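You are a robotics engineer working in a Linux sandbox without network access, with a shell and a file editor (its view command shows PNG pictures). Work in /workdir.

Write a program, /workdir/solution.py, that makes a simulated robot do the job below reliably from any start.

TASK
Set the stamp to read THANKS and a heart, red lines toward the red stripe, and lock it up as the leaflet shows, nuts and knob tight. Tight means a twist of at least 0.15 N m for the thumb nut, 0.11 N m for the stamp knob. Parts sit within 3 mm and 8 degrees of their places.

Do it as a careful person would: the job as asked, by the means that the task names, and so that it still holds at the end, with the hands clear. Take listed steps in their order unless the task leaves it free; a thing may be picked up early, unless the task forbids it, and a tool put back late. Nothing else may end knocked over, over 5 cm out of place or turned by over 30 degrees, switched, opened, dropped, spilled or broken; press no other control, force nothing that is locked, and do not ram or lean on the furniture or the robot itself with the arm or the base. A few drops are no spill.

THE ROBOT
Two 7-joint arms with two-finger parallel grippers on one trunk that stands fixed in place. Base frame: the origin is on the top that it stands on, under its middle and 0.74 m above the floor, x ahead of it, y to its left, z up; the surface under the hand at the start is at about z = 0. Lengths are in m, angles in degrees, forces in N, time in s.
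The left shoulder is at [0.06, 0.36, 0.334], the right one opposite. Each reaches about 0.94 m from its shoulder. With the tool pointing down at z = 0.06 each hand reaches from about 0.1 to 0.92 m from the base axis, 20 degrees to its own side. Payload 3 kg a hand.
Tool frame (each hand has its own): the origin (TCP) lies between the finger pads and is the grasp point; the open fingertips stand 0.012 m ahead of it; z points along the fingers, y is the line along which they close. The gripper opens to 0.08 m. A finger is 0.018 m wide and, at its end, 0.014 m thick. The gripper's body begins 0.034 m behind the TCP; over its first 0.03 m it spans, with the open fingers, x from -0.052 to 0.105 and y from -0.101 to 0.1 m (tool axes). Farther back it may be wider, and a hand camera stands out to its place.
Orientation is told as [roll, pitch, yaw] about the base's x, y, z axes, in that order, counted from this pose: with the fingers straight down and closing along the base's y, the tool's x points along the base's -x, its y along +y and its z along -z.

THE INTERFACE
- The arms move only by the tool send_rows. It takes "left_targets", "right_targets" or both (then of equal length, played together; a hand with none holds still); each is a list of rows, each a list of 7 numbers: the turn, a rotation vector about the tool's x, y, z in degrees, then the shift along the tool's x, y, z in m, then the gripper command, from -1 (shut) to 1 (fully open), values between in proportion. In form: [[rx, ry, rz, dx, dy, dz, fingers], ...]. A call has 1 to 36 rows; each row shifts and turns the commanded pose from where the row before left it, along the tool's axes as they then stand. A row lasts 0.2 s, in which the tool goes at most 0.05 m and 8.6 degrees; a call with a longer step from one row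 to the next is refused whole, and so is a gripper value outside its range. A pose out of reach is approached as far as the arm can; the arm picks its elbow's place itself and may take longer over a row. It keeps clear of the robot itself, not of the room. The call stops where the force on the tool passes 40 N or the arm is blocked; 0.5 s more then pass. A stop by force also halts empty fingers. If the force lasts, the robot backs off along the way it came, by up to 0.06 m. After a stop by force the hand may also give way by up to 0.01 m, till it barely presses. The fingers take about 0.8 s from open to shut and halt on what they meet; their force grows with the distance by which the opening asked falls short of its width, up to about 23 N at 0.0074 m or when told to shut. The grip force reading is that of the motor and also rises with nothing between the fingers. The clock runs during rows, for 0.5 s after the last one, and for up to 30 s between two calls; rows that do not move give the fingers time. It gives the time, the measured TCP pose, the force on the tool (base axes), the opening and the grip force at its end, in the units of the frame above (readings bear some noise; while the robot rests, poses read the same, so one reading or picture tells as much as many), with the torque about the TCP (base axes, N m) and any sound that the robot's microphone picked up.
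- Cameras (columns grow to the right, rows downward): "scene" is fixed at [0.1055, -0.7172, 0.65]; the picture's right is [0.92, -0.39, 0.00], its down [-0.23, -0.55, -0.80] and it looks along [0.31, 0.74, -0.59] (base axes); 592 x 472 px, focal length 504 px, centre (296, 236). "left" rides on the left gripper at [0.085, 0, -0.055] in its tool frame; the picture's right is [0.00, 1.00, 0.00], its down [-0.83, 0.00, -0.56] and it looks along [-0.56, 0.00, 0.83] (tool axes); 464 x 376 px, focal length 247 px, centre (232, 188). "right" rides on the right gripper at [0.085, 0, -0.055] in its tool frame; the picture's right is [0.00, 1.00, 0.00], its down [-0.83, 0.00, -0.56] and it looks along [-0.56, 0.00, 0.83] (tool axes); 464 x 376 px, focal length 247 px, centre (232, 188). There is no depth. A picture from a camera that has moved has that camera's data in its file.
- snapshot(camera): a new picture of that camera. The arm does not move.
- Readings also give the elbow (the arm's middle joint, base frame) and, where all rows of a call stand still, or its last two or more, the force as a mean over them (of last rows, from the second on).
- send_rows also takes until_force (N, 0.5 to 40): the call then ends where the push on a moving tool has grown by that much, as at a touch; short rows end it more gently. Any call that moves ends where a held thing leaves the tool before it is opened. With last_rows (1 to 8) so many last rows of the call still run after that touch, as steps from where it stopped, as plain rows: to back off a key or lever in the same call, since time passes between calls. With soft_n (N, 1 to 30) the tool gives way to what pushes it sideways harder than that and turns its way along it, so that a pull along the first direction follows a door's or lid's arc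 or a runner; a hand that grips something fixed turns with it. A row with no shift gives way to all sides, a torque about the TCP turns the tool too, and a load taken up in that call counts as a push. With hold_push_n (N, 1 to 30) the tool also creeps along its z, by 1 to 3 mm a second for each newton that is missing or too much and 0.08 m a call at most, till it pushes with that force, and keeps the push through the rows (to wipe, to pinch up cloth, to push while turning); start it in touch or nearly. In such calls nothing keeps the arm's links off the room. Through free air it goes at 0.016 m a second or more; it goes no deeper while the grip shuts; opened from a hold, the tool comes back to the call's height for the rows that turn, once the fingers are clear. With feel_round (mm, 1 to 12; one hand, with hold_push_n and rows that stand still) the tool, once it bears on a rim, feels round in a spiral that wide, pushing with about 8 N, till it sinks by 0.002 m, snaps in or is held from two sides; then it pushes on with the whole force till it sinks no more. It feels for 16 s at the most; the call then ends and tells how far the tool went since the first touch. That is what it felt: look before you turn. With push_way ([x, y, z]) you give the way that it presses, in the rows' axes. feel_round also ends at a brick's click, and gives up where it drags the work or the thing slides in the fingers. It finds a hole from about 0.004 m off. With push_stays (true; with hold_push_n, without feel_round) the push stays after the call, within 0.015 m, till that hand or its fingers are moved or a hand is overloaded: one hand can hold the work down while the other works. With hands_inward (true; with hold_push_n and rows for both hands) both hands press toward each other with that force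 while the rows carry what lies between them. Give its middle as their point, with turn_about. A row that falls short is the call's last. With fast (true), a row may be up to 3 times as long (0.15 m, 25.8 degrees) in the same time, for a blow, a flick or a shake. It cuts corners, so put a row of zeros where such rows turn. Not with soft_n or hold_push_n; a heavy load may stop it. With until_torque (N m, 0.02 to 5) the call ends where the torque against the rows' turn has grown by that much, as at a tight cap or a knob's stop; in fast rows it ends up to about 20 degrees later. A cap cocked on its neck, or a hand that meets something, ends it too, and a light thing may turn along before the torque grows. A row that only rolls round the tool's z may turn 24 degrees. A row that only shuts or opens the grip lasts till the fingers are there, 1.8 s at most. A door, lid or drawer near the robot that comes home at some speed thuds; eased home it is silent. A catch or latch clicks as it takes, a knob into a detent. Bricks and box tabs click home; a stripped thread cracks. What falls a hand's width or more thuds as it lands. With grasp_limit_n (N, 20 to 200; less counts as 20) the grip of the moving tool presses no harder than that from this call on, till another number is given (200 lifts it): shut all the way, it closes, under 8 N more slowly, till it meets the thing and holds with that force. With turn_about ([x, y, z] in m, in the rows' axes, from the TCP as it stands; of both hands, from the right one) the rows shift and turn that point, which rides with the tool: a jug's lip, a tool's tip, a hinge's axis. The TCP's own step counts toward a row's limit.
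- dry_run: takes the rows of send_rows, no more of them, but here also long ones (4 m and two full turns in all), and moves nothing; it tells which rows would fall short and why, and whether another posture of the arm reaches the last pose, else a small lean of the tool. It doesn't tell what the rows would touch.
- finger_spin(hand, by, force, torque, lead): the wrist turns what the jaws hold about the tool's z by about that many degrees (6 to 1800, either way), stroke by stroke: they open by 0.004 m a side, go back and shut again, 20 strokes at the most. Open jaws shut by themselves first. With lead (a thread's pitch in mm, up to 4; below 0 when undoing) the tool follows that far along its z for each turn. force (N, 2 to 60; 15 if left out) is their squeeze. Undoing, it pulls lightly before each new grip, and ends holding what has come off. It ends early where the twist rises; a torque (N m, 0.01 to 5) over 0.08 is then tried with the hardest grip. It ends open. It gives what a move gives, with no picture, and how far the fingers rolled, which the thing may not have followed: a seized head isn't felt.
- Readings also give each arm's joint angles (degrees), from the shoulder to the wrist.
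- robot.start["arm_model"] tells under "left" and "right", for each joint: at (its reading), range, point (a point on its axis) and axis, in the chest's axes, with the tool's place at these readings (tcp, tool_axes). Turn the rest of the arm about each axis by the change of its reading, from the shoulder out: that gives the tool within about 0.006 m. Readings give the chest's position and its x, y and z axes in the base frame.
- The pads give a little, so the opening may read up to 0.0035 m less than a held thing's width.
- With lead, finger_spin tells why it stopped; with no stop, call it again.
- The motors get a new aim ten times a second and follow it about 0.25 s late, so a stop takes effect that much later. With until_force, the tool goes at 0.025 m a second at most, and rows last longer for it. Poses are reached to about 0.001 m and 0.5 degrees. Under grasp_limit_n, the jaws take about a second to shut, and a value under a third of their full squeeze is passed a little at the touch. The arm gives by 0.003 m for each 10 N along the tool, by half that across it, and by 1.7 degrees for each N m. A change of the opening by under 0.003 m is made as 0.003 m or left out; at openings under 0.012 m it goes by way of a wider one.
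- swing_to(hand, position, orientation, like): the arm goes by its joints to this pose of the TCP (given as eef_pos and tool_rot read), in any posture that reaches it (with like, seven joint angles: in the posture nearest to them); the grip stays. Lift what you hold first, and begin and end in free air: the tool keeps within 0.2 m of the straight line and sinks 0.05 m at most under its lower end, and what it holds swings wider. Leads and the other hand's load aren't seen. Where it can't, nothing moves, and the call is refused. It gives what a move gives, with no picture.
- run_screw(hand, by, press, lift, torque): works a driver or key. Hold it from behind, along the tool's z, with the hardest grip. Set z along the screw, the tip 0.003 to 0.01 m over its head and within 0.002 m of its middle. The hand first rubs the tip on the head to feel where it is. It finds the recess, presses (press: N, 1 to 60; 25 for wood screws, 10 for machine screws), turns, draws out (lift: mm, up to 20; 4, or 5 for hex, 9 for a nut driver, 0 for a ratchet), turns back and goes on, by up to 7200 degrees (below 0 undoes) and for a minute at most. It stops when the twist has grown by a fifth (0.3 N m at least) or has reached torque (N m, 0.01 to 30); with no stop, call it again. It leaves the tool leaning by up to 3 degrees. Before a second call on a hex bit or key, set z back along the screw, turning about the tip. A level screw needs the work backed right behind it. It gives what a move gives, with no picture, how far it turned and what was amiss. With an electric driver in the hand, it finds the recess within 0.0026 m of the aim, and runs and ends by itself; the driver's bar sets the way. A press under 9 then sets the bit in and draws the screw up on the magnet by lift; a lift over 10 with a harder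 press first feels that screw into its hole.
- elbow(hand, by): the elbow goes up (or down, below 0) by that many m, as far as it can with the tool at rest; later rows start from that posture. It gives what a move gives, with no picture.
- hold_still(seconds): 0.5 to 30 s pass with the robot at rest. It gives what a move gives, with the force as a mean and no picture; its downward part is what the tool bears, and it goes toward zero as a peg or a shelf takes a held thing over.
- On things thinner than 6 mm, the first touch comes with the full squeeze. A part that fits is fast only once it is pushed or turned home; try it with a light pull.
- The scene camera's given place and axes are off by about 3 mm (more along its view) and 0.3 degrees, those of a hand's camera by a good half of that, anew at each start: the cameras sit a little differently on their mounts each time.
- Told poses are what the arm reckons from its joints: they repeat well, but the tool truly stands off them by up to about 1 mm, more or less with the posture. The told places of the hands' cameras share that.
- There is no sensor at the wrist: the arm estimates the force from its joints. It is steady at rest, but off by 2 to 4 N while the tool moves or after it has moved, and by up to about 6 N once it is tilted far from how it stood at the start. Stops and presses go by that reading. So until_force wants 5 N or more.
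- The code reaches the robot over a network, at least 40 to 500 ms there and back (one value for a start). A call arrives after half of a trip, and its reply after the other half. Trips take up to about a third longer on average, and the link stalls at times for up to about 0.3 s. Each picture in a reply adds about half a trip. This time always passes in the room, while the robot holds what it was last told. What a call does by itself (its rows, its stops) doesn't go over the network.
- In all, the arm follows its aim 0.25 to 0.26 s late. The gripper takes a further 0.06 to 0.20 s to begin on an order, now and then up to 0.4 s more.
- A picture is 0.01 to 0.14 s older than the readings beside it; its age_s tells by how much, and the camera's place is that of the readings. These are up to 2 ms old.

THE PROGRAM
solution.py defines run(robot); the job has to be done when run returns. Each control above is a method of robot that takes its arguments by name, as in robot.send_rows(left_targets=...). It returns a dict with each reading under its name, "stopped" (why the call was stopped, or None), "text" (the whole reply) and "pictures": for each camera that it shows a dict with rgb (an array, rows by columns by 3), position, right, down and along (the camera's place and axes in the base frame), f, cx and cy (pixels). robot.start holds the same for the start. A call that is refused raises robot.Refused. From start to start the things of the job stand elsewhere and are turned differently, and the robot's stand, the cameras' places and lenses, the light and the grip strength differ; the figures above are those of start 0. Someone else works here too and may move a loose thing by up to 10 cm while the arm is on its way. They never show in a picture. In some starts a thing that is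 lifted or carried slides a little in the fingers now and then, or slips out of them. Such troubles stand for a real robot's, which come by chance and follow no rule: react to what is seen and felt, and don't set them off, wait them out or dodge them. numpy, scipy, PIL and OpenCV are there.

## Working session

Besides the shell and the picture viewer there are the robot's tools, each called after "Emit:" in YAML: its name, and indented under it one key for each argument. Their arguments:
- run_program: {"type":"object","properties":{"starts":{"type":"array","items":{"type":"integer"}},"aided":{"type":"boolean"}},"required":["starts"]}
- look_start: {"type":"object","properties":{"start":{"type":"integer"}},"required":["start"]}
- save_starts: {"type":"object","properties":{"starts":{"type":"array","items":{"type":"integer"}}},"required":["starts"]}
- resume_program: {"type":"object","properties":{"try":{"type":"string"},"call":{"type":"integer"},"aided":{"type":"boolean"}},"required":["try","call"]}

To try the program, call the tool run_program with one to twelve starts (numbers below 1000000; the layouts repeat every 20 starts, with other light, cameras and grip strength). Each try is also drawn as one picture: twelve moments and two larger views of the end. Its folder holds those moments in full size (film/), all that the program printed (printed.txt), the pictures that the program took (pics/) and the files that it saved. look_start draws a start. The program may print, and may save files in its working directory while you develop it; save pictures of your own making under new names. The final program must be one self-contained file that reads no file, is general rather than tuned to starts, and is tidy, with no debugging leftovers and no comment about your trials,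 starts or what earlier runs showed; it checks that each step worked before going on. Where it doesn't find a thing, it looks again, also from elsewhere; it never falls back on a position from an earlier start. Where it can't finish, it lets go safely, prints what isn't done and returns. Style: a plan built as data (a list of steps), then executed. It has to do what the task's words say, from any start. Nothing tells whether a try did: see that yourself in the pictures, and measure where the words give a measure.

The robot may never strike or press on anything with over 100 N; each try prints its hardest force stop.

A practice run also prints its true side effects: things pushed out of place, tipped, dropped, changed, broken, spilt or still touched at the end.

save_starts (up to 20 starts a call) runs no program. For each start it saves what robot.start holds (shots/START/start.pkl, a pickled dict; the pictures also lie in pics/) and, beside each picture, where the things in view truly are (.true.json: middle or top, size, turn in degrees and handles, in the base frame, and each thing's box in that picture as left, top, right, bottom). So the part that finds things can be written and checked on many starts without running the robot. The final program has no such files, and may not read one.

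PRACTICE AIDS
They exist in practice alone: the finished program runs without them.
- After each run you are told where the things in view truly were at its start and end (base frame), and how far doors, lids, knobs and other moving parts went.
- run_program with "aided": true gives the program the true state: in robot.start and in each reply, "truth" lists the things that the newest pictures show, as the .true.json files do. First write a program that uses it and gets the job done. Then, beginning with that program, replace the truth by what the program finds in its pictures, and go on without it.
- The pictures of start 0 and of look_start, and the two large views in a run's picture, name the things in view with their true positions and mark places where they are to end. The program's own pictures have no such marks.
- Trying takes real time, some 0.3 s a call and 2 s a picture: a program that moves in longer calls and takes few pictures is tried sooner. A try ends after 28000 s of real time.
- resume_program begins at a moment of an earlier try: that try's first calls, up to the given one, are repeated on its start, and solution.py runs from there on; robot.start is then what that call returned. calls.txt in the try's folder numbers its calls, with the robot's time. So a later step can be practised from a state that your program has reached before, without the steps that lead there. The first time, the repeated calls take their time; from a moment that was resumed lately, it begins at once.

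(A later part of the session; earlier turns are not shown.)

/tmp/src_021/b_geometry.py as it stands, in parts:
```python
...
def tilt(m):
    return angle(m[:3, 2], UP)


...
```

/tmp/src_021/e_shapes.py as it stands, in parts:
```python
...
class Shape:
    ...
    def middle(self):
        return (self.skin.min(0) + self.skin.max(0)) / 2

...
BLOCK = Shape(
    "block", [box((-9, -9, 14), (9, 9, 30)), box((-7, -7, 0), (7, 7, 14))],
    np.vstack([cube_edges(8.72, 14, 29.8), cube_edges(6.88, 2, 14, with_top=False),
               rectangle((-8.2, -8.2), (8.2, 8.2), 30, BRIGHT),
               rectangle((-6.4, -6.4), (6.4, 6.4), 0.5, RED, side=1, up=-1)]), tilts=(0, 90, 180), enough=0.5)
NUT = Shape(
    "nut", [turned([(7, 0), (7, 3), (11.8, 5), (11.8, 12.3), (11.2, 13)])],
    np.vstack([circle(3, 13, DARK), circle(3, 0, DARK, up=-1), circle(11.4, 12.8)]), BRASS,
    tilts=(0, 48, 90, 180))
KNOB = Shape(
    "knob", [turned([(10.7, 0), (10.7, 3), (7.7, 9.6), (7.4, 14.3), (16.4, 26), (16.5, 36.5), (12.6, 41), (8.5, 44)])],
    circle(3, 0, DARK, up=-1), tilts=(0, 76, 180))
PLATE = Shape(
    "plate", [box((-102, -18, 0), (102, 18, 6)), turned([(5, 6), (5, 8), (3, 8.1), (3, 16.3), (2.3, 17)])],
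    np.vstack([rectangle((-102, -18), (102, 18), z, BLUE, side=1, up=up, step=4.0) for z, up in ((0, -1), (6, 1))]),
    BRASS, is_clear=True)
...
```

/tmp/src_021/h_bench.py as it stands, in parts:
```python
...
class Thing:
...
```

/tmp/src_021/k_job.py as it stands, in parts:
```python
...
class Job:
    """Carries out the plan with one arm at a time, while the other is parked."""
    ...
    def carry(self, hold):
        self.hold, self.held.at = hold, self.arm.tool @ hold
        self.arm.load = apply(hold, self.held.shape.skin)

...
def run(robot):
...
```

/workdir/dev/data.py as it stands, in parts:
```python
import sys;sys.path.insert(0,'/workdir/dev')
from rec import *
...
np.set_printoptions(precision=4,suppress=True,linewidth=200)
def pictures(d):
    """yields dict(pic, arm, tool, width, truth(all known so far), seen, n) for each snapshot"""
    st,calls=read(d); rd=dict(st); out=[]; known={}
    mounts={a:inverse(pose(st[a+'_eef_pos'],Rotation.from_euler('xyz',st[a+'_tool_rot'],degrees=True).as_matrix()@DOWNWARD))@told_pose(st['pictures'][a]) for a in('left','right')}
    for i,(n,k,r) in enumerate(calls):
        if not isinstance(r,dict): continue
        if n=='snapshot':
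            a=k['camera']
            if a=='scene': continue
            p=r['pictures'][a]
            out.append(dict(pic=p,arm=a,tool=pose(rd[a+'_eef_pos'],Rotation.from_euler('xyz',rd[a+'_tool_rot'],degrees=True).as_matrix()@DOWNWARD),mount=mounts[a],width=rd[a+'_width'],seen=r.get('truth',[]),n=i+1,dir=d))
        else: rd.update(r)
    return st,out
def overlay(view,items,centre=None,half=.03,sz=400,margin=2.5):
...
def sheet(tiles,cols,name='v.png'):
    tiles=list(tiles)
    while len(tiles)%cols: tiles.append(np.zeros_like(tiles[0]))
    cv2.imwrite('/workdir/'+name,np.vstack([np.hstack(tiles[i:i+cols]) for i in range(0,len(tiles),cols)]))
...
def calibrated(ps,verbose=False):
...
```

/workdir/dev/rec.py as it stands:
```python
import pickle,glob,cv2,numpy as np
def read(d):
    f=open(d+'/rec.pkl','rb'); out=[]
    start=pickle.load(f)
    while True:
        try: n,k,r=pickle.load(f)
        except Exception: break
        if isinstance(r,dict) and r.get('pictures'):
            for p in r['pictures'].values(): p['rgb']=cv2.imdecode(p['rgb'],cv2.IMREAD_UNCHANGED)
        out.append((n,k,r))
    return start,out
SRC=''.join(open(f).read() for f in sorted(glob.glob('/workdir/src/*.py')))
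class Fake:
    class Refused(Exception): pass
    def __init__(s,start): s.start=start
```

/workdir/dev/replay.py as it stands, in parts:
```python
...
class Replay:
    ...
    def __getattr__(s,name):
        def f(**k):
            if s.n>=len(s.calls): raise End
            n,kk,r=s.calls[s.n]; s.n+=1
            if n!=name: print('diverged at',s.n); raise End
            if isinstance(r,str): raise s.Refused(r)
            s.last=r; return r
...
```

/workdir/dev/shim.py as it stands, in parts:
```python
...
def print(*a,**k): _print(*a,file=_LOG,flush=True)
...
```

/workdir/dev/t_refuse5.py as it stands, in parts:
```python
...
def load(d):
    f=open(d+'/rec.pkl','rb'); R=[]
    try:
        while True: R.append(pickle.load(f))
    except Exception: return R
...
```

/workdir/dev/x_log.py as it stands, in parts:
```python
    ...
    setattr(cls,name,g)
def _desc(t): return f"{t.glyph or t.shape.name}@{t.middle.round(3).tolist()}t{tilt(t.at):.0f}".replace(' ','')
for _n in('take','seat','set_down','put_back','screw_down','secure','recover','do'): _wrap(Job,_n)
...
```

```bash
cd /workdir; python3 dev/dig.py runs/021_start{48,44} | cut -c1-700; python3 dev/dig.py runs/021_start{45,46,50,51,52,55,57,58,59,56} | grep -v -E ': [LR][0-9]+( feel2 s s( s)?)?$' | cut -c1-260
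```

```text
== runs/021_start48
#29 t75 T block: L0
#52 t120 H block: R0
#77 t168 A block: L10 REF REF REF REF REF !#100 the left arm finds no clear way REF REF
#120 t247 N block: R10 set_down R0
#165 t337 K block: R0
#188 t378 S block: R0
#211 t424 heart block: R30 set_down R10
#253 t498 lay the plat: !#255 no hand gets at the plate !#259 no hand gets at the plate !#263 no hand gets at the plate !#267 no hand gets at the plate !#271 no hand gets at the plate !#275 no hand gets at the plate !#279 no hand gets at the plate !#283 no hand gets at the plate !#287 no hand gets at the plate !#291 no hand gets at the plate !#295 no hand gets at the plate !#299 no hand gets at the plate !#303 no hand gets at the plate !#307 no hand gets at the plate !#311 no hand gets at the plate !#315 no hand gets at the plate stopped: it failed too often
 real time 929.3580937385559 cpu 141.784557551
== runs/021_start44
#29 t80 T block: L20 set_down L0
#71 t168 H block: L0 !#84 the left arm did not arrive: stopped (left hand) REF REF REF REF REF !#103 the left arm finds no clear way REF REF REF REF REF !#117 the left arm finds no clear way REF REF REF REF REF !#131 the left arm finds no clear way REF REF REF REF REF !#139 the left arm finds no clear way stopped: no block for it is to be found
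 real time 517.3421490192413 cpu 91.369888541
== runs/021_start45
#29 t75 T block: R0 [#45 s0.64 0,-0,4 0d]
#220 t445 left thumb n: L25 !#231 the left hand did not arrive: stopped in row 7 ( L0 !#245 the left arm did not arrive: stopped (left hand) L10 set_down L0 feel2 s s
#294 t733 right thumb : L0 !#307 the left arm did not arrive: stopped (left hand) L0 feel2 s s s
#338 t958 knob: L40 [#348 s0.45 -1,0,-1 0d] [#350 s0.43 0,0,0 0d] set_down [#352 s0.37 0,0,0 0d] !#352 the knob is not to be made out in the fingers [#354 s0.40 0,0,0 0d] !#354 the knob is not to be made out in the fingers [#356 s0.40 0,0,0 0d] set_down [#358 
 real time 1830.2680649757385 cpu 177.043780196
== runs/021_start46
#158 t347 S block: L0 feel4
#234 t497 left thumb n: L0 feel4 s s s
#264 t696 right thumb : L0 feel4 s s s
#292 t899 knob: L30 [#301 s0.76 -2,0,2 2d] set_down L0 feel2 s s s
 real time 1642.555323600769 cpu 132.206796205
== runs/021_start50
#77 t160 A block: R0 !#83 the block is no longer where it was L50 set_down R0
#311 t868 knob: L20 set_down REF L0 feel2 s s s
 real time 1689.971619129181 cpu 131.668867602
== runs/021_start51
#128 t235 K block: R0 set_down R0
#218 t395 lay the plat: R0 [#229 s0.88 -2,-0,0 1d] !#231 the right hand did not arrive: stopped in row 9  R0
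#317 t847 knob: R5 set_down L20 set_down !#355 the left arm did not arrive: stopped (left hand) L35 set_down L0 [#390 s0.86 -0,-0,-2 2d] feel2 s s s
 real time 1755.4797172546387 cpu 147.868977323
== runs/021_start52
#149 t321 S block: R30 set_down R0
#218 t450 lay the plat: R0 feel4
#243 t502 left thumb n: R0 feel4 s s s
#301 t933 knob: R35 set_down REF L0 feel2 s s s
 real time 1753.3576364517212 cpu 148.388162196
== runs/021_start55
#197 t472 lay the plat: L0 [#213 s0.88 -0,0,6 0d]
#222 t529 left thumb n: L0 [#236 s0.86 -0,0,2 0d] feel2 s s
#279 t932 knob: R15 set_down REF REF REF REF REF !#299 the right arm finds no clear way set_down REF REF !#308 the right arm did not arrive: stopped (right han R55 put_back R35 set_down L15 !#360 the left hand did not arrive: stopped in row 8 ( L30 set_down L0
 real time 1894.7511353492737 cpu 160.287916644
== runs/021_start57
#29 t72 T block: R20 set_down R0
#172 t333 S block: L10 set_down R0
#243 t462 lay the plat: L0 !#249 the chosen grip on the plate is not clear L0 !#255 the chosen grip on the plate is not clear L0 [#266 s0.51 3,-0,0 3d] [#268 s0.61 -0,-0,2 2d]
#336 t903 knob: L35 set_down L0 feel2 s s s
 real time 1680.5828008651733 cpu 152.270589266
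== runs/021_start58
#29 t78 T block: L0 !#36 the chosen grip on the block is not clear L0 !#43 the chosen grip on the block is not clear L0 !#50 the chosen grip on the block is not clear L0 !#57 the chosen grip on the block is not clear L10 set_down L0
#245 t468 lay the plat: R0 [#255 s0.89 2,0,0 2d] feel4
#330 t910 knob: R15 set_down REF REF REF REF REF !#351 the right arm finds no clear way set_down REF !#357 the right arm did not arrive: stopped (right han L20 set_down L0 feel2 s s s
 real time 1748.3428251743317 cpu 160.309110717
== runs/021_start59
#124 t259 K block: L0 REF REF REF REF REF !#146 the left arm finds no clear way REF REF REF !#154 the left arm did not arrive: stopped (left hand) R0 set_down L30 set_down R0
#230 t468 S block: R10 set_down R10 set_down REF R0
#317 t636 lay the plat: R0 [#329 s0.88 -2,-0,0 0d]
#346 t686 left thumb n: R0 !#356 the fingers missed the nut R0 feel2 s s s
#419 t1130 knob: L15 set_down L0 feel2 s s s
 real time 1893.5760743618011 cpu 183.836584996
== runs/021_start56
#78 t162 A block: R0 [#93 s0.63 0,0,2 0d]
#102 t206 N block: R0 [#120 s0.68 0,-0,2 0d] feel4 !#127 the block does not go home [#128 s0.64 0,-0,2 0d]
#140 t275 K block: R20 !#144 the block is no longer where it was R0
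#171 t335 S block: R10 [#185 s0.66 0,0,2 0d]
 real time 1593.9317345619202 cpu 129.837851714
```

```bash
cd /workdir && sed -n '/> do lay/,/#256 /p' runs/021_start48/log.txt | cut -c1-200 | head; grep "< survey" runs/021_start48/log.txt | cut -c1-900; echo; sed -n '/#80 /,$p' runs/021_start44/log.txt | sed -E 's/F\[[^]]*\] //; s/REFUSED it found no way there; nothing moved/REF/; s/ +/ /g' | grep -v "hold support" | cut -c1-150 | head -90
```

```text
> do lay the plate over the studs
  #255 swing_to r t501 [0.4516,-0.28,0.0884] [-0.1,24.1,-0.1] F[-0.1,-0.3,-2.1] w0.08 J[8,14,2,139,5,50,7] dJ2  
  #256 snapshot right
< survey cpu40.0 nut@[0.4,-0.209,0.013]t0 T@[0.471,0.213,0.021]t0 H@[0.254,0.195,0.021]t0 S@[0.219,0.106,0.021]t0 plate@[0.405,-0.279,0.012]t11 N@[0.281,0.314,0.021]t0 K@[0.271,0.277,0.021]t0 E@[0.458,0.292,0.021]t0 A@[0.245,0.417,0.021]t0 R@[0.318,0.415,0.021]t0 heart@[0.238,0.347,0.021]t0 nut@[0.49,-0.124,0.013]t0 knob@[0.5,-0.18,0.022]t76 frame [0.4024 0.1112 0.006 ]

 #80 send_rows l t191 [0.1722,-0.0254,0.0351] [0.2,-0.2,81.3] w0.0174 J[40,21,25,151,-41,13,-175] 
 #81 snapshot left
< look_at_hold cpu0.3 [ 0.5 0.2 29.1] ax[-0.4 -0.3] | letter h block err(tool) [ 0.7 -0. -0. ] tilt 0.5/1 yaw 81.1/81.0
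 #82 send_rows l t194 [0.1725,-0.0246,0.0849] [0.2,-0.2,81.3] w0.0174 J[27,11,42,155,-23,19,-189] 
 #83 snapshot left
< look_at_hold cpu0.3 [ 0.5 0.2 29.1] ax[-0.5 -0.3] | letter h block err(tool) [-0.1 -0.2 0.2] tilt 0.6/1 yaw 81.1/81.0
< look cpu3.1 n15
> seat set the H block 
 #84 swing_to l t199 [0.2086,-0.0275,0.0856] [0.2,-0.2,121.6] w0.0 J[31,12,34,152,-19,19,-156] dJ123 ['stopped (left hand): the held thing left the to
set the H block: the left arm did not arrive: stopped (left hand): the held thing left the tool; the commanded pose is now the measured one
> recover
 #85 send_rows l t200 [0.2085,-0.0275,0.0855] [0.2,-0.3,121.5] w0.0 J[31,12,34,152,-19,19,-156] 
 #86 send_rows l t202 [0.2084,-0.0275,0.0854] [0.2,-0.3,121.4] w0.0799 J[31,12,34,152,-19,19,-156] 
 #87 swing_to l t203 [0.2084,-0.0277,0.1149] [-1.4,0.7,125.3] w0.0799 J[30,5,38,154,-12,23,-156] dJ1 
 #88 swing_to l t206 [0.1831,0.0571,0.1027] [-21.5,-7.4,-150.0] w0.0799 J[-20,13,80,155,-8,44,-82] dJ1 
 #89 swing_to l t208 [0.1638,0.1487,0.0947] [-35.2,14.1,-101.0] w0.0799 J[-45,49,81,160,-40,65,-11] dJ1 
 #90 swing_to l t211 [0.1393,0.2436,0.0793] [0.3,55.2,-28.9] w0.0799 J[-62,75,70,160,-54,94,61] dJ4 
 #91 swing_to left REF [0.124 0.246 0.054] [-61. 78. 64. 161. -61. 93. 63.]
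 #92 swing_to l t212 [0.1404,0.243,0.0796] [0.2,55.3,-29.1] w0.0799 J[-61,73,70,160,-53,93,60] dJ4 
 #93 swing_to left REF [0.124 0.246 0.054] [-61. 78. 64. 161. -61. 93. 63.]
 #94 swing_to l t213 [0.1432,0.2423,0.0866] [0.1,55.2,-29.2] w0.0799 J[-61,71,72,160,-50,92,59] dJ4 
 #95 swing_to l t214 [0.1405,0.2432,0.0796] [0.2,55.3,-29.1] w0.0799 J[-61,72,70,160,-52,92,60] dJ4 
 #96 swing_to l t215 [0.1376,0.2436,0.0719] [0.1,55.3,-29.1] w0.0799 J[-62,77,68,160,-56,95,62] dJ0 
 #97 swing_to left REF [0.124 0.246 0.054] [-61. 78. 64. 161. -61. 93. 63.]
 #98 swing_to l t217 [0.1448,0.242,0.0999] [-0.8,55.6,-29.9] w0.0799 J[-63,73,74,160,-49,95,60] dJ4 
 #99 swing_to l t218 [0.1393,0.2434,0.0789] [0.1,55.3,-29.1] w0.0799 J[-62,75,70,160,-54,94,61] dJ4 
 #100 swing_to left REF [0.124 0.246 0.054] [-61. 78. 64. 161. -61. 93. 63.]
 #101 swing_to l t219 [0.1479,0.2417,0.1071] [0.0,55.6,-29.3] w0.0799 J[-63,71,76,160,-47,94,59] dJ4 
 #102 swing_to l t220 [0.1436,0.2425,0.0928] [0.0,55.5,-29.0] w0.0799 J[-62,73,73,160,-50,94,60] dJ4 
 #103 swing_to l t221 [0.1389,0.2431,0.079] [0.0,55.0,-29.1] w0.0799 J[-62,74,70,160,-54,94,61] dJ4 
 #104 swing_to left REF [0.124 0.246 0.054] [-61. 78. 64. 161. -61. 93. 63.]
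looking round: the left arm finds no clear way
 #105 swing_to left REF [0.124 0.246 0.054] [-61. 78. 64. 161. -61. 93. 63.]
 #106 swing_to l t222 [0.1399,0.2426,0.0793] [0.1,55.0,-29.0] w0.0799 J[-61,73,70,160,-53,92,60] dJ4 
 #107 swing_to left REF [0.124 0.246 0.054] [-61. 78. 64. 161. -61. 93. 63.]
 #108 swing_to l t223 [0.144,0.242,0.0861] [0.0,54.9,-29.1] w0.0799 J[-61,70,72,160,-50,91,59] dJ4 
 #109 swing_to l t224 [0.1412,0.2431,0.0788] [0.0,55.0,-29.1] w0.0799 J[-61,72,70,160,-52,91,59] dJ4 
 #110 swing_to l t225 [0.1375,0.2439,0.0724] [0.1,55.1,-29.0] w0.0799 J[-62,77,68,160,-56,95,62] dJ0 
 #111 swing_to left REF [0.124 0.246 0.054] [-61. 78. 64. 161. -61. 93. 63.]
 #112 swing_to l t227 [0.1455,0.2423,0.0999] [-0.3,55.4,-29.2] w0.0799 J[-63,73,74,160,-49,95,60] dJ4 
 #113 swing_to l t228 [0.1391,0.2433,0.0795] [-0.1,55.2,-29.2] w0.0799 J[-62,74,70,160,-54,94,61] dJ4 
 #114 swing_to left REF [0.124 0.246 0.054] [-61. 78. 64. 161. -61. 93. 63.]
 #115 swing_to l t229 [0.1489,0.2414,0.1072] [-0.4,55.4,-29.3] w0.0799 J[-63,71,76,160,-47,94,59] dJ4 
 #116 swing_to l t230 [0.1443,0.2424,0.0935] [-0.3,55.6,-29.2] w0.0799 J[-62,73,73,160,-50,94,60] dJ4 
 #117 swing_to l t231 [0.1389,0.2432,0.079] [-0.2,55.2,-29.2] w0.0799 J[-62,74,70,160,-54,93,61] dJ4 
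 #118 swing_to left REF [0.124 0.246 0.054] [-61. 78. 64. 161. -61. 93. 63.]
looking round: the left arm finds no clear way
 #119 swing_to l t233 [0.1964,0.3344,0.0898] [4.5,57.3,-1.3] w0.0799 J[-85,52,73,160,-42,87,45] dJ1 
 #120 swing_to l t235 [0.1843,0.4308,0.0801] [21.3,58.0,37.9] w0.0799 J[-80,20,52,160,-23,72,26] dJ4 
 #121 swing_to l t236 [0.1285,0.4807,0.0391] [-0.1,64.2,29.8] w0.0799 J[-73,26,23,157,-26,68,10] dJ3 
 #122 snapshot left
< look cpu2.3 n13
 #123 swing_to l t241 [0.1927,0.522,0.0748] [-7.1,44.2,19.2] w0.0799 J[-65,7,20,160,-15,58,-9] dJ2 
 #124 swing_to l t243 [-0.2219,0.4531,0.2759] [-6.0,3.5,110.8] w0.0799 J[-121,-49,-40,160,-28,71,-26] dJ1 
 #125 swing_to l t247 [-0.1167,0.331,0.0545] [-4.7,41.8,-163.6] w0.0799 J[-100,56,-73,160,61,83,-44] dJ2 
 #126 swing_to left REF [-0.011 0.245 0.054] [-118. 80. -64. 160. 61. 95. -63.]
 #127 swing_to left REF [-0.076 0.288 0.067] [-107. 67. -72. 160. 58. 92. -54.]
 #128 swing_to left REF [-0.101 0.311 0.068] [-102. 61. -75. 160. 58. 88. -49.]
 #129 swing_to l t249 [-0.1258,0.333,0.084] [-6.5,42.0,-166.7] w0.0799 J[-96,53,-80,160,54,84,-43] dJ2 
 #130 swing_to left REF [-0.02 0.243 0.081] [-116. 80. -70. 160. 56. 98. -63.]
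 #131 swing_to l t250 [-0.1315,0.3347,0.1145] [-7.9,41.9,-169.0] w0.0799 J[-91,50,-89,160,48,87,-42] dJ2 
 #132 swing_to left REF [-0.085 0.289 0.098] [-104. 66. -79. 160. 52. 95. -53.]
looking round: the left arm finds no clear way
 #133 swing_to left REF [-0.011 0.245 0.054] [-118. 80. -64. 160. 61. 95. -63.]
 #134 swing_to left REF [-0.086 0.29 0.098] [-104. 65. -79. 160. 52. 94. -52.]
 #135 swing_to l t252 [-0.1132,0.3128,0.1147] [-7.2,45.4,-166.4] w0.0799 J[-97,55,-86,160,47,90,-46] dJ3 
 #136 swing_to left REF [-0.086 0.29 0.098] [-104. 65. -79. 160. 52. 94. -52.]
 #137 swing_to l t254 [-0.1146,0.3127,0.1442] [-7.7,45.5,-167.2] w0.0799 J[-93,53,-94,160,42,93,-44] dJ2 
 #138 swing_to left REF [-0.02 0.243 0.081] [-116. 80. -70. 160. 56. 98. -63.]
 #139 swing_to l t255 [-0.1151,0.3124,0.1741] [-7.7,45.5,-167.2] w0.0799 J[-88,53,-102,160,37,96,-43] dJ2 
 #140 swing_to left REF [-0.078 0.278 0.129] [-104. 67. -85. 160. 46. 98. -54.]
looking round: the left arm finds no clear way
 #141 swing_to l t257 [-0.0494,0.2225,0.1424] [-0.2,54.0,-150.0] w0.0799 J[-119,68,-84,158,39,95,-57] dJ3 
 #142 snapshot left
< look cpu5.8 n12
stopped: no block for it is to be found
not done: set the H block; set the A block; set the N block; set the K block; set the S block; set the heart block; lay the plate over the studs; tigh
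 #143 swing_to l t265 [-0.0497,0.2226,0.2226] [3.9,53.9,-145.0] w0.0799 J[-113,67,-100,157,26,103,-55] dJ3 
 #144 swing_to l t269 [0.0141,0.4456,0.3831] [-29.1,31.2,49.7] w0.0799 J[-104,-59,0,157,-6,123,-48] dJ4 
 #145 swing_to l t272 [0.3984,0.596,0.4403] [0.3,-0.6,0.0] w0.0799 J[-34,-27,0,130,0,76,-35] dJ1 
 #146 swing_to l t274 [0.3981,0.5965,0.361] [0.0,-0.1,0.0] w0.0799 J[-34,-25,-1,140,0,65,-35] dJ1 
real time 517.3421490192413 cpu 91.369888541
```

```bash
cd /workdir && cat > dev/state.py <<'E'
"""state.py SRC RUN N... : replays and pickles the bench before call N+1"""
import sys,glob,pickle;sys.path.insert(0,'/workdir/dev')
from rec import read
src,d=sys.argv[1:3]; stops=list(map(int,sys.argv[3:]))
exec(''.join(open(f).read() for f in sorted(glob.glob(src+'/*.py'))))
class End(BaseException): pass
def dump(n):
    pickle.dump(dict(start=R.start,readings={k:v for k,v in job.arms[0].readings.items() if k!='pictures'},frame=job.bench.frame,mounts=[a.mount for a in job.arms],arm=job.arm and job.arm.name,
      things=[dict(shape=t.shape.name,at=t.at,doubt=t.doubt,glyph=t.glyph,sharpness=t.sharpness,is_loose=t.is_loose) for t in job.bench.things],held=job.held and job.bench.things.index(job.held),hold=job.hold),open(f'/tmp/state_{d.split("/")[-1]}_{n}.pkl','wb'))
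    sys.stderr.write(f'{n}: '+' '.join(f"{t.glyph or t.shape.name}@{t.middle.round(3).tolist()}t{tilt(t.at):.0f}".replace(' ','') for t in job.bench.things if t.is_loose)+'\n')
class Replay:
    class Refused(Exception): pass
    def __init__(s,d): s.start,s.calls=read(d); s.n=0
    def __getattr__(s,name):
        def f(**k):
            if s.n in stops: dump(s.n)
            if s.n>=min(len(s.calls),max(stops)): raise End
            n,kk,r=s.calls[s.n]; s.n+=1
            if n!=name: print('diverged at',s.n); raise End
            if isinstance(r,str): raise s.Refused(r)
            s.last=r; return r
        return f
R=Replay(d); job=Job(R); Job=lambda r:job
try: run(R)
except End: pass
E
cat >> dev/data.py <<'E'
def state(name,n):
    S=pickle.load(open(f'/tmp/state_{name}_{n}.pkl','rb')); job=Job(Fake(S['start'])); job.arms[0].readings.update(S['readings']); SH={s.name:s for s in(BLOCK,NUT,KNOB,PLATE)}
    for a,m in zip(job.arms,S['mounts']): a.mount=m; a.aim=a.tool; job.arm=a if a.name==S['arm'] else job.arm
    job.bench.frame=S['frame']; job.bench.things=[Thing(**dict(t,shape=SH[t['shape']])) for t in S['things']]
    if S['held'] is not None: job.held=job.bench.things[S['held']]; job.carry(S['hold'])
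    return job
E
export OMP_NUM_THREADS=1; python3 dev/state.py /tmp/src_021 runs/021_start44 79 83 >/dev/null & python3 dev/state.py /tmp/src_021 runs/021_start48 256 > /dev/null; wait
python3 - <<'E'
import sys;sys.path.insert(0,'/workdir/dev')
from data import *
tiles=[]
for name,n in (('021_start44',83),('021_start48',256)):
    job=state(name,n); st,ps=pictures('runs/'+name); calibrated(ps); v=[P for P in ps if P['n']==n][0]['view']
    tiles.append(overlay(v,[(t.shape,t.at) for t in job.bench.things if t.is_loose and (t.middle-v.eye)@v.camera[:3,2]>.02],v.eye+v.camera[:3,2]*.1,.094,640))
sheet(tiles,2)
E
```

```text
79: nut@[0.277,-0.226,0.013]t0 heart@[0.212,0.219,0.021]t0 N@[0.197,0.034,0.021]t0 E@[0.408,0.14,0.021]t0 S@[0.294,0.083,0.021]t0 H@[0.172,-0.026,0.021]t0 R@[0.268,0.264,0.021]t0 A@[0.289,0.339,0.021]t0 K@[0.412,0.338,0.021]t0 block@[0.056,0.285,0.009]t90 block@[0.056,0.437,0.009]t90 nut@[0.298,-0.295,0.012]t0 plate@[0.429,-0.338,0.022]t9 knob@[0.278,-0.355,0.028]t0
83: nut@[0.277,-0.226,0.013]t0 heart@[0.212,0.219,0.021]t0 N@[0.197,0.034,0.021]t0 E@[0.408,0.14,0.021]t0 S@[0.294,0.083,0.021]t0 R@[0.268,0.264,0.021]t0 A@[0.289,0.339,0.021]t0 K@[0.412,0.338,0.021]t0 block@[0.056,0.285,0.009]t90 block@[0.056,0.437,0.009]t90 nut@[0.298,-0.295,0.012]t0 plate@[0.429,-0.338,0.022]t9 knob@[0.278,-0.355,0.028]t0
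256: nut@[0.399,-0.208,0.013]t0 plate@[0.406,-0.278,0.012]t11 E@[0.457,0.291,0.021]t0 R@[0.318,0.415,0.021]t0 nut@[0.49,-0.124,0.013]t0 knob@[0.5,-0.18,0.022]t76
```

View /workdir/v.png

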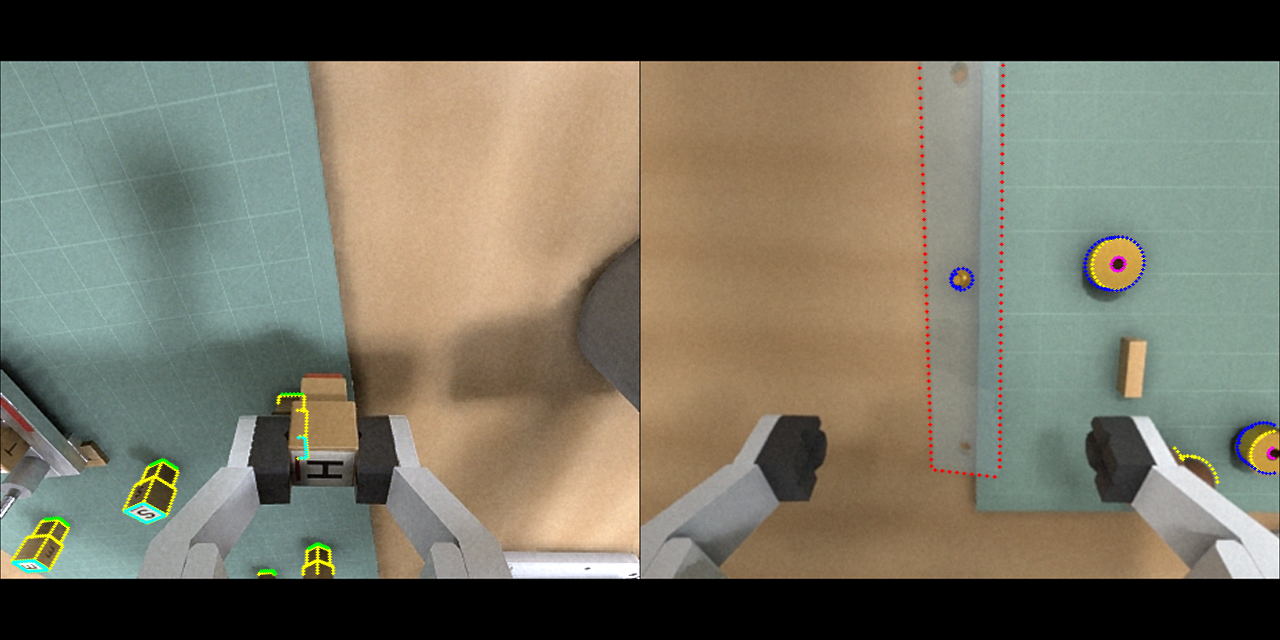

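```bash
cd /workdir && f(){ sed -n "/#$2 /,/#$3 /p" runs/021_start$1/log.txt | grep -E "swing_to|send_rows|look_at_hold|^>" | sed -E 's/F\[[^]]*\] //; s/REFUSED it found no way there; nothing moved/REF/; s/ +/ /g; s/err\(tool\)//; s/swing_to/sw/; s/send_rows/rows/' | cut -c1-140; echo; }; f 55 290 308; f 58 342 357; f 59 136 154
```

```text
< look_at_hold cpu0.3 [-30.2 0. 16.4] ax[61.4 0.1] | stamp knob  [ 0.1 0.2 -0.5] tilt 76.4/76 yaw -120.1/49.0
 #291 rows r t958 [0.2961,-0.3685,0.0747] [-0.2,-15.0,59.7] w0.0325 J[-69,14,38,162,-140,-10,48] 
< look_at_hold cpu0.3 [-30.2 -0. 16.4] ax[61.6 -0. ] | stamp knob  [ 0.1 -0.2 0.2] tilt 76.6/76 yaw -120.2/49.0
> set_down 
 #293 sw right REF [ 0.37 -0.296 0.111] [-32. -5. 42. 160. 18. 41. 33.]
 #294 sw right REF [ 0.366 -0.297 0.152] [-20. -12. 26. 160. 28. 51. 33.]
 #295 sw r t963 [0.3471,-0.3615,0.1306] [-2.8,-21.3,58.9] w0.0325 J[-64,4,34,160,-124,-23,39] dJ2 
 #296 sw right REF [ 0.301 -0.303 0.116] [-49. -1. 48. 159. 27. 63. 27.]
 #297 sw r t966 [0.3651,-0.3855,0.2005] [-18.4,-9.4,75.1] w0.0325 J[-56,-17,31,158,-131,-28,39] dJ0 
 #298 sw right REF [ 0.534 -0.448 0.291] [-22. -17. 18. 157. 34. 4. 32.]
 #299 sw r t968 [0.385,-0.4058,0.2807] [-31.7,4.2,84.8] w0.0325 J[-47,-32,23,156,-139,-28,38] dJ1 
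 #300 sw right REF [ 0.418 -0.313 0.521] [ 8. -62. 0. 157. -7. 39. -1.]
> recover
 #301 rows r t970 [0.3849,-0.4062,0.2801] [-31.7,4.1,84.8] w0.0325 J[-46,-32,23,156,-139,-28,38] 
< look_at_hold cpu0.3 [-30.2 -0. 16.4] ax[61.6 -0. ] | stamp knob  [ 0.1 -0.2 -0.2] tilt 62.2/62 yaw -54.1/123.0
> set_down 
 #303 sw right REF [ 0.393 -0.258 0.375] [ 16. -46. 20. 160. -40. 59. 16.]
 #304 sw r t976 [0.4095,-0.3582,0.333] [-46.3,21.7,93.7] w0.0325 J[-36,-47,25,159,-133,-19,28] dJ5 
 #305 sw right REF [ 0.373 -0.276 0.221] [ 14. -20. 23. 160. -42. 63. 8.]
 #306 sw r t979 [0.4158,-0.2548,0.5243] [-86.5,14.3,81.8] w0.0325 J[-13,-67,18,161,-101,3,14] dJ3 
 #307 sw r t982 [0.3691,-0.2656,0.2305] [-43.7,32.4,50.3] w0.0325 J[16,-20,25,160,-45,66,5] dJ0 
 #308 sw r t984 [0.3326,-0.2597,0.1395] [-21.4,52.5,69.9] w0.0 J[25,2,18,155,-44,71,-3] dJ13 ['heard: thud', 'stopped (right hand): the held

 #342 rows r t930 [0.3277,-0.3699,0.0751] [-0.2,-15.1,82.3] w0.0323 J[-11,16,-16,154,-128,-24,21] 
< look_at_hold cpu0.3 [-30.3 0. 17.3] ax[61.5 0. ] | stamp knob  [-0.4 0.7 -0.3] tilt 76.6/74 yaw -98.5/140.0
> set_down 
 #344 sw right REF [ 0.356 -0.321 0.096] [ -4. -0. 6. 160. 20. 43. 17.]
 #345 sw r t932 [0.3302,-0.3465,0.0939] [0.7,-20.7,69.3] w0.0323 J[-15,12,-14,160,-116,-26,20] dJ2 
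 #346 sw right REF [ 0.355 -0.323 0.111] [ -1. -3. 2. 160. 22. 47. 17.]
 #347 sw r t934 [0.3305,-0.3469,0.1235] [-4.6,-21.1,79.1] w0.0323 J[-14,6,-15,160,-124,-28,20] dJ1 
 #348 sw right REF [ 0.359 -0.312 0.139] [ 2. -8. -3. 160. 27. 52. 16.]
 #349 sw r t935 [0.3405,-0.3574,0.196] [-20.1,-10.4,103.0] w0.0323 J[-12,-12,-12,159,-141,-28,20] dJ1 
 #350 sw right REF [ 0.387 -0.259 0.19 ] [ 21. -15. -11. 157. 19. 52. 15.]
 #351 sw r t936 [0.3622,-0.3706,0.2741] [-30.6,6.5,115.9] w0.0323 J[-11,-28,-9,157,-151,-28,19] dJ1 
 #352 sw right REF [ 0.415 -0.242 0.425] [ 32. -51. -20. 156. 11. 48. 28.]
> recover
 #353 rows r t937 [0.362,-0.3706,0.274] [-30.6,6.4,116.1] w0.0323 J[-11,-28,-9,157,-151,-28,19] 
< look_at_hold cpu0.3 [-30.4 0. 17.8] ax[61.2 0. ] | stamp knob  [-0.4 0.3 0.2] tilt 59.4/58 yaw -25.9/171.0
> set_down 
 #355 sw r t942 [0.3847,-0.3813,0.3587] [-38.1,22.3,120.4] w0.0323 J[-13,-39,-6,152,-154,-28,15] dJ4 
 #356 sw right REF [ 0.441 -0.37 0.492] [ 34. -60. -31. 148. -22. 54. 17.]
 #357 sw r t944 [0.4014,-0.39,0.4422] [-44.0,34.5,120.5] w0.0 J[-14,-44,-4,146,-155,-29,11] dJ4 ['heard: thud', 'stopped (right hand): the h

 #136 rows l t287 [0.3134,0.4079,0.0351] [0.2,-0.2,153.0] w0.0174 J[-24,20,24,152,139,-12,12] 
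< look_at_hold cpu0.3 [ 0.6 0.1 29.1] ax[-0. -0.2] | letter k block  [0. 0.4 0. ] tilt 0.4/0 yaw 153.0/153.0
 #138 rows l t290 [0.3137,0.4075,0.0857] [0.0,-0.1,152.9] w0.0174 J[-46,14,43,152,152,-21,-4] 
< look_at_hold cpu0.2 [ 0.6 0.1 29.2] ax[ 0. -0.] | letter k block  [ 0.1 -0.2 -0.5] tilt 0.1/0 yaw 152.9/153.0
> seat set the K block 
 #140 sw left REF [0.353 0.039 0.085] [ 34. 12. 12. 149. -7. 19. -37.]
 #141 sw left REF [0.412 0.135 0.196] [ 4. -13. 39. 160. 76. 8. -21.]
 #142 sw l t295 [0.3528,0.2612,0.1255] [-15.7,-8.2,67.6] w0.0174 J[-8,0,50,161,119,-14,-14] dJ3 
 #143 sw left REF [0.386 0.121 0.155] [ 11. -7. 29. 160. 35. 19. -26.]
 #144 sw l t297 [0.3548,0.2591,0.1555] [-20.4,-10.2,73.5] w0.0174 J[-6,-6,50,160,127,-16,-14] dJ1 
 #145 sw left REF [0.4 0.096 0.187] [ 12. -9. 35. 160. 53. 6. -25.]
 #146 sw l t298 [0.3561,0.2581,0.1849] [-24.8,-11.3,79.7] w0.0174 J[-2,-12,47,159,134,-20,-15] dJ1 
 #147 sw left REF [0.4 0.088 0.209] [ 14. -12. 36. 160. 59. 4. -26.]
> recover
 #148 rows l t300 [0.3559,0.2582,0.1846] [-24.7,-11.3,79.6] w0.0174 J[-2,-12,47,159,134,-20,-15] 
< look_at_hold cpu0.3 [ 0.7 0.1 29.2] ax[0.2 0.1] | letter k block  [0.1 0.1 0.2] tilt 27.2/27 yaw 79.7/79.0
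> seat set the K block 
 #150 sw left REF [0.353 0.039 0.085] [ 35. 12. 11. 149. -7. 19. -37.]
 #151 sw left REF [0.397 0.091 0.202] [ 18. -9. 35. 160. 66. -3. -26.]
 #152 sw l t304 [0.3586,0.1999,0.1758] [-17.6,-22.1,43.8] w0.0174 J[14,-5,42,160,112,-22,-20] dJ1 
 #153 sw left REF [0.397 0.091 0.202] [ 18. -9. 35. 160. 66. -3. -26.]
 #154 sw l t306 [0.359,0.1998,0.2051] [-23.1,-22.4,51.6] w0.0 J[16,-10,41,159,120,-24,-21] dJ1 ['heard: thud', 'stopped (left hand): the hel
```

```bash
cd /workdir && wc -l src/*
```

```text
   18 src/a_head.py
  152 src/b_geometry.py
  106 src/c_kinematics.py
  235 src/d_arm.py
  163 src/e_shapes.py
  210 src/f_view.py
   62 src/g_labels.py
  283 src/h_bench.py
   27 src/i_plan.py
  242 src/j_grips.py
  379 src/k_job.py
 1877 total
```

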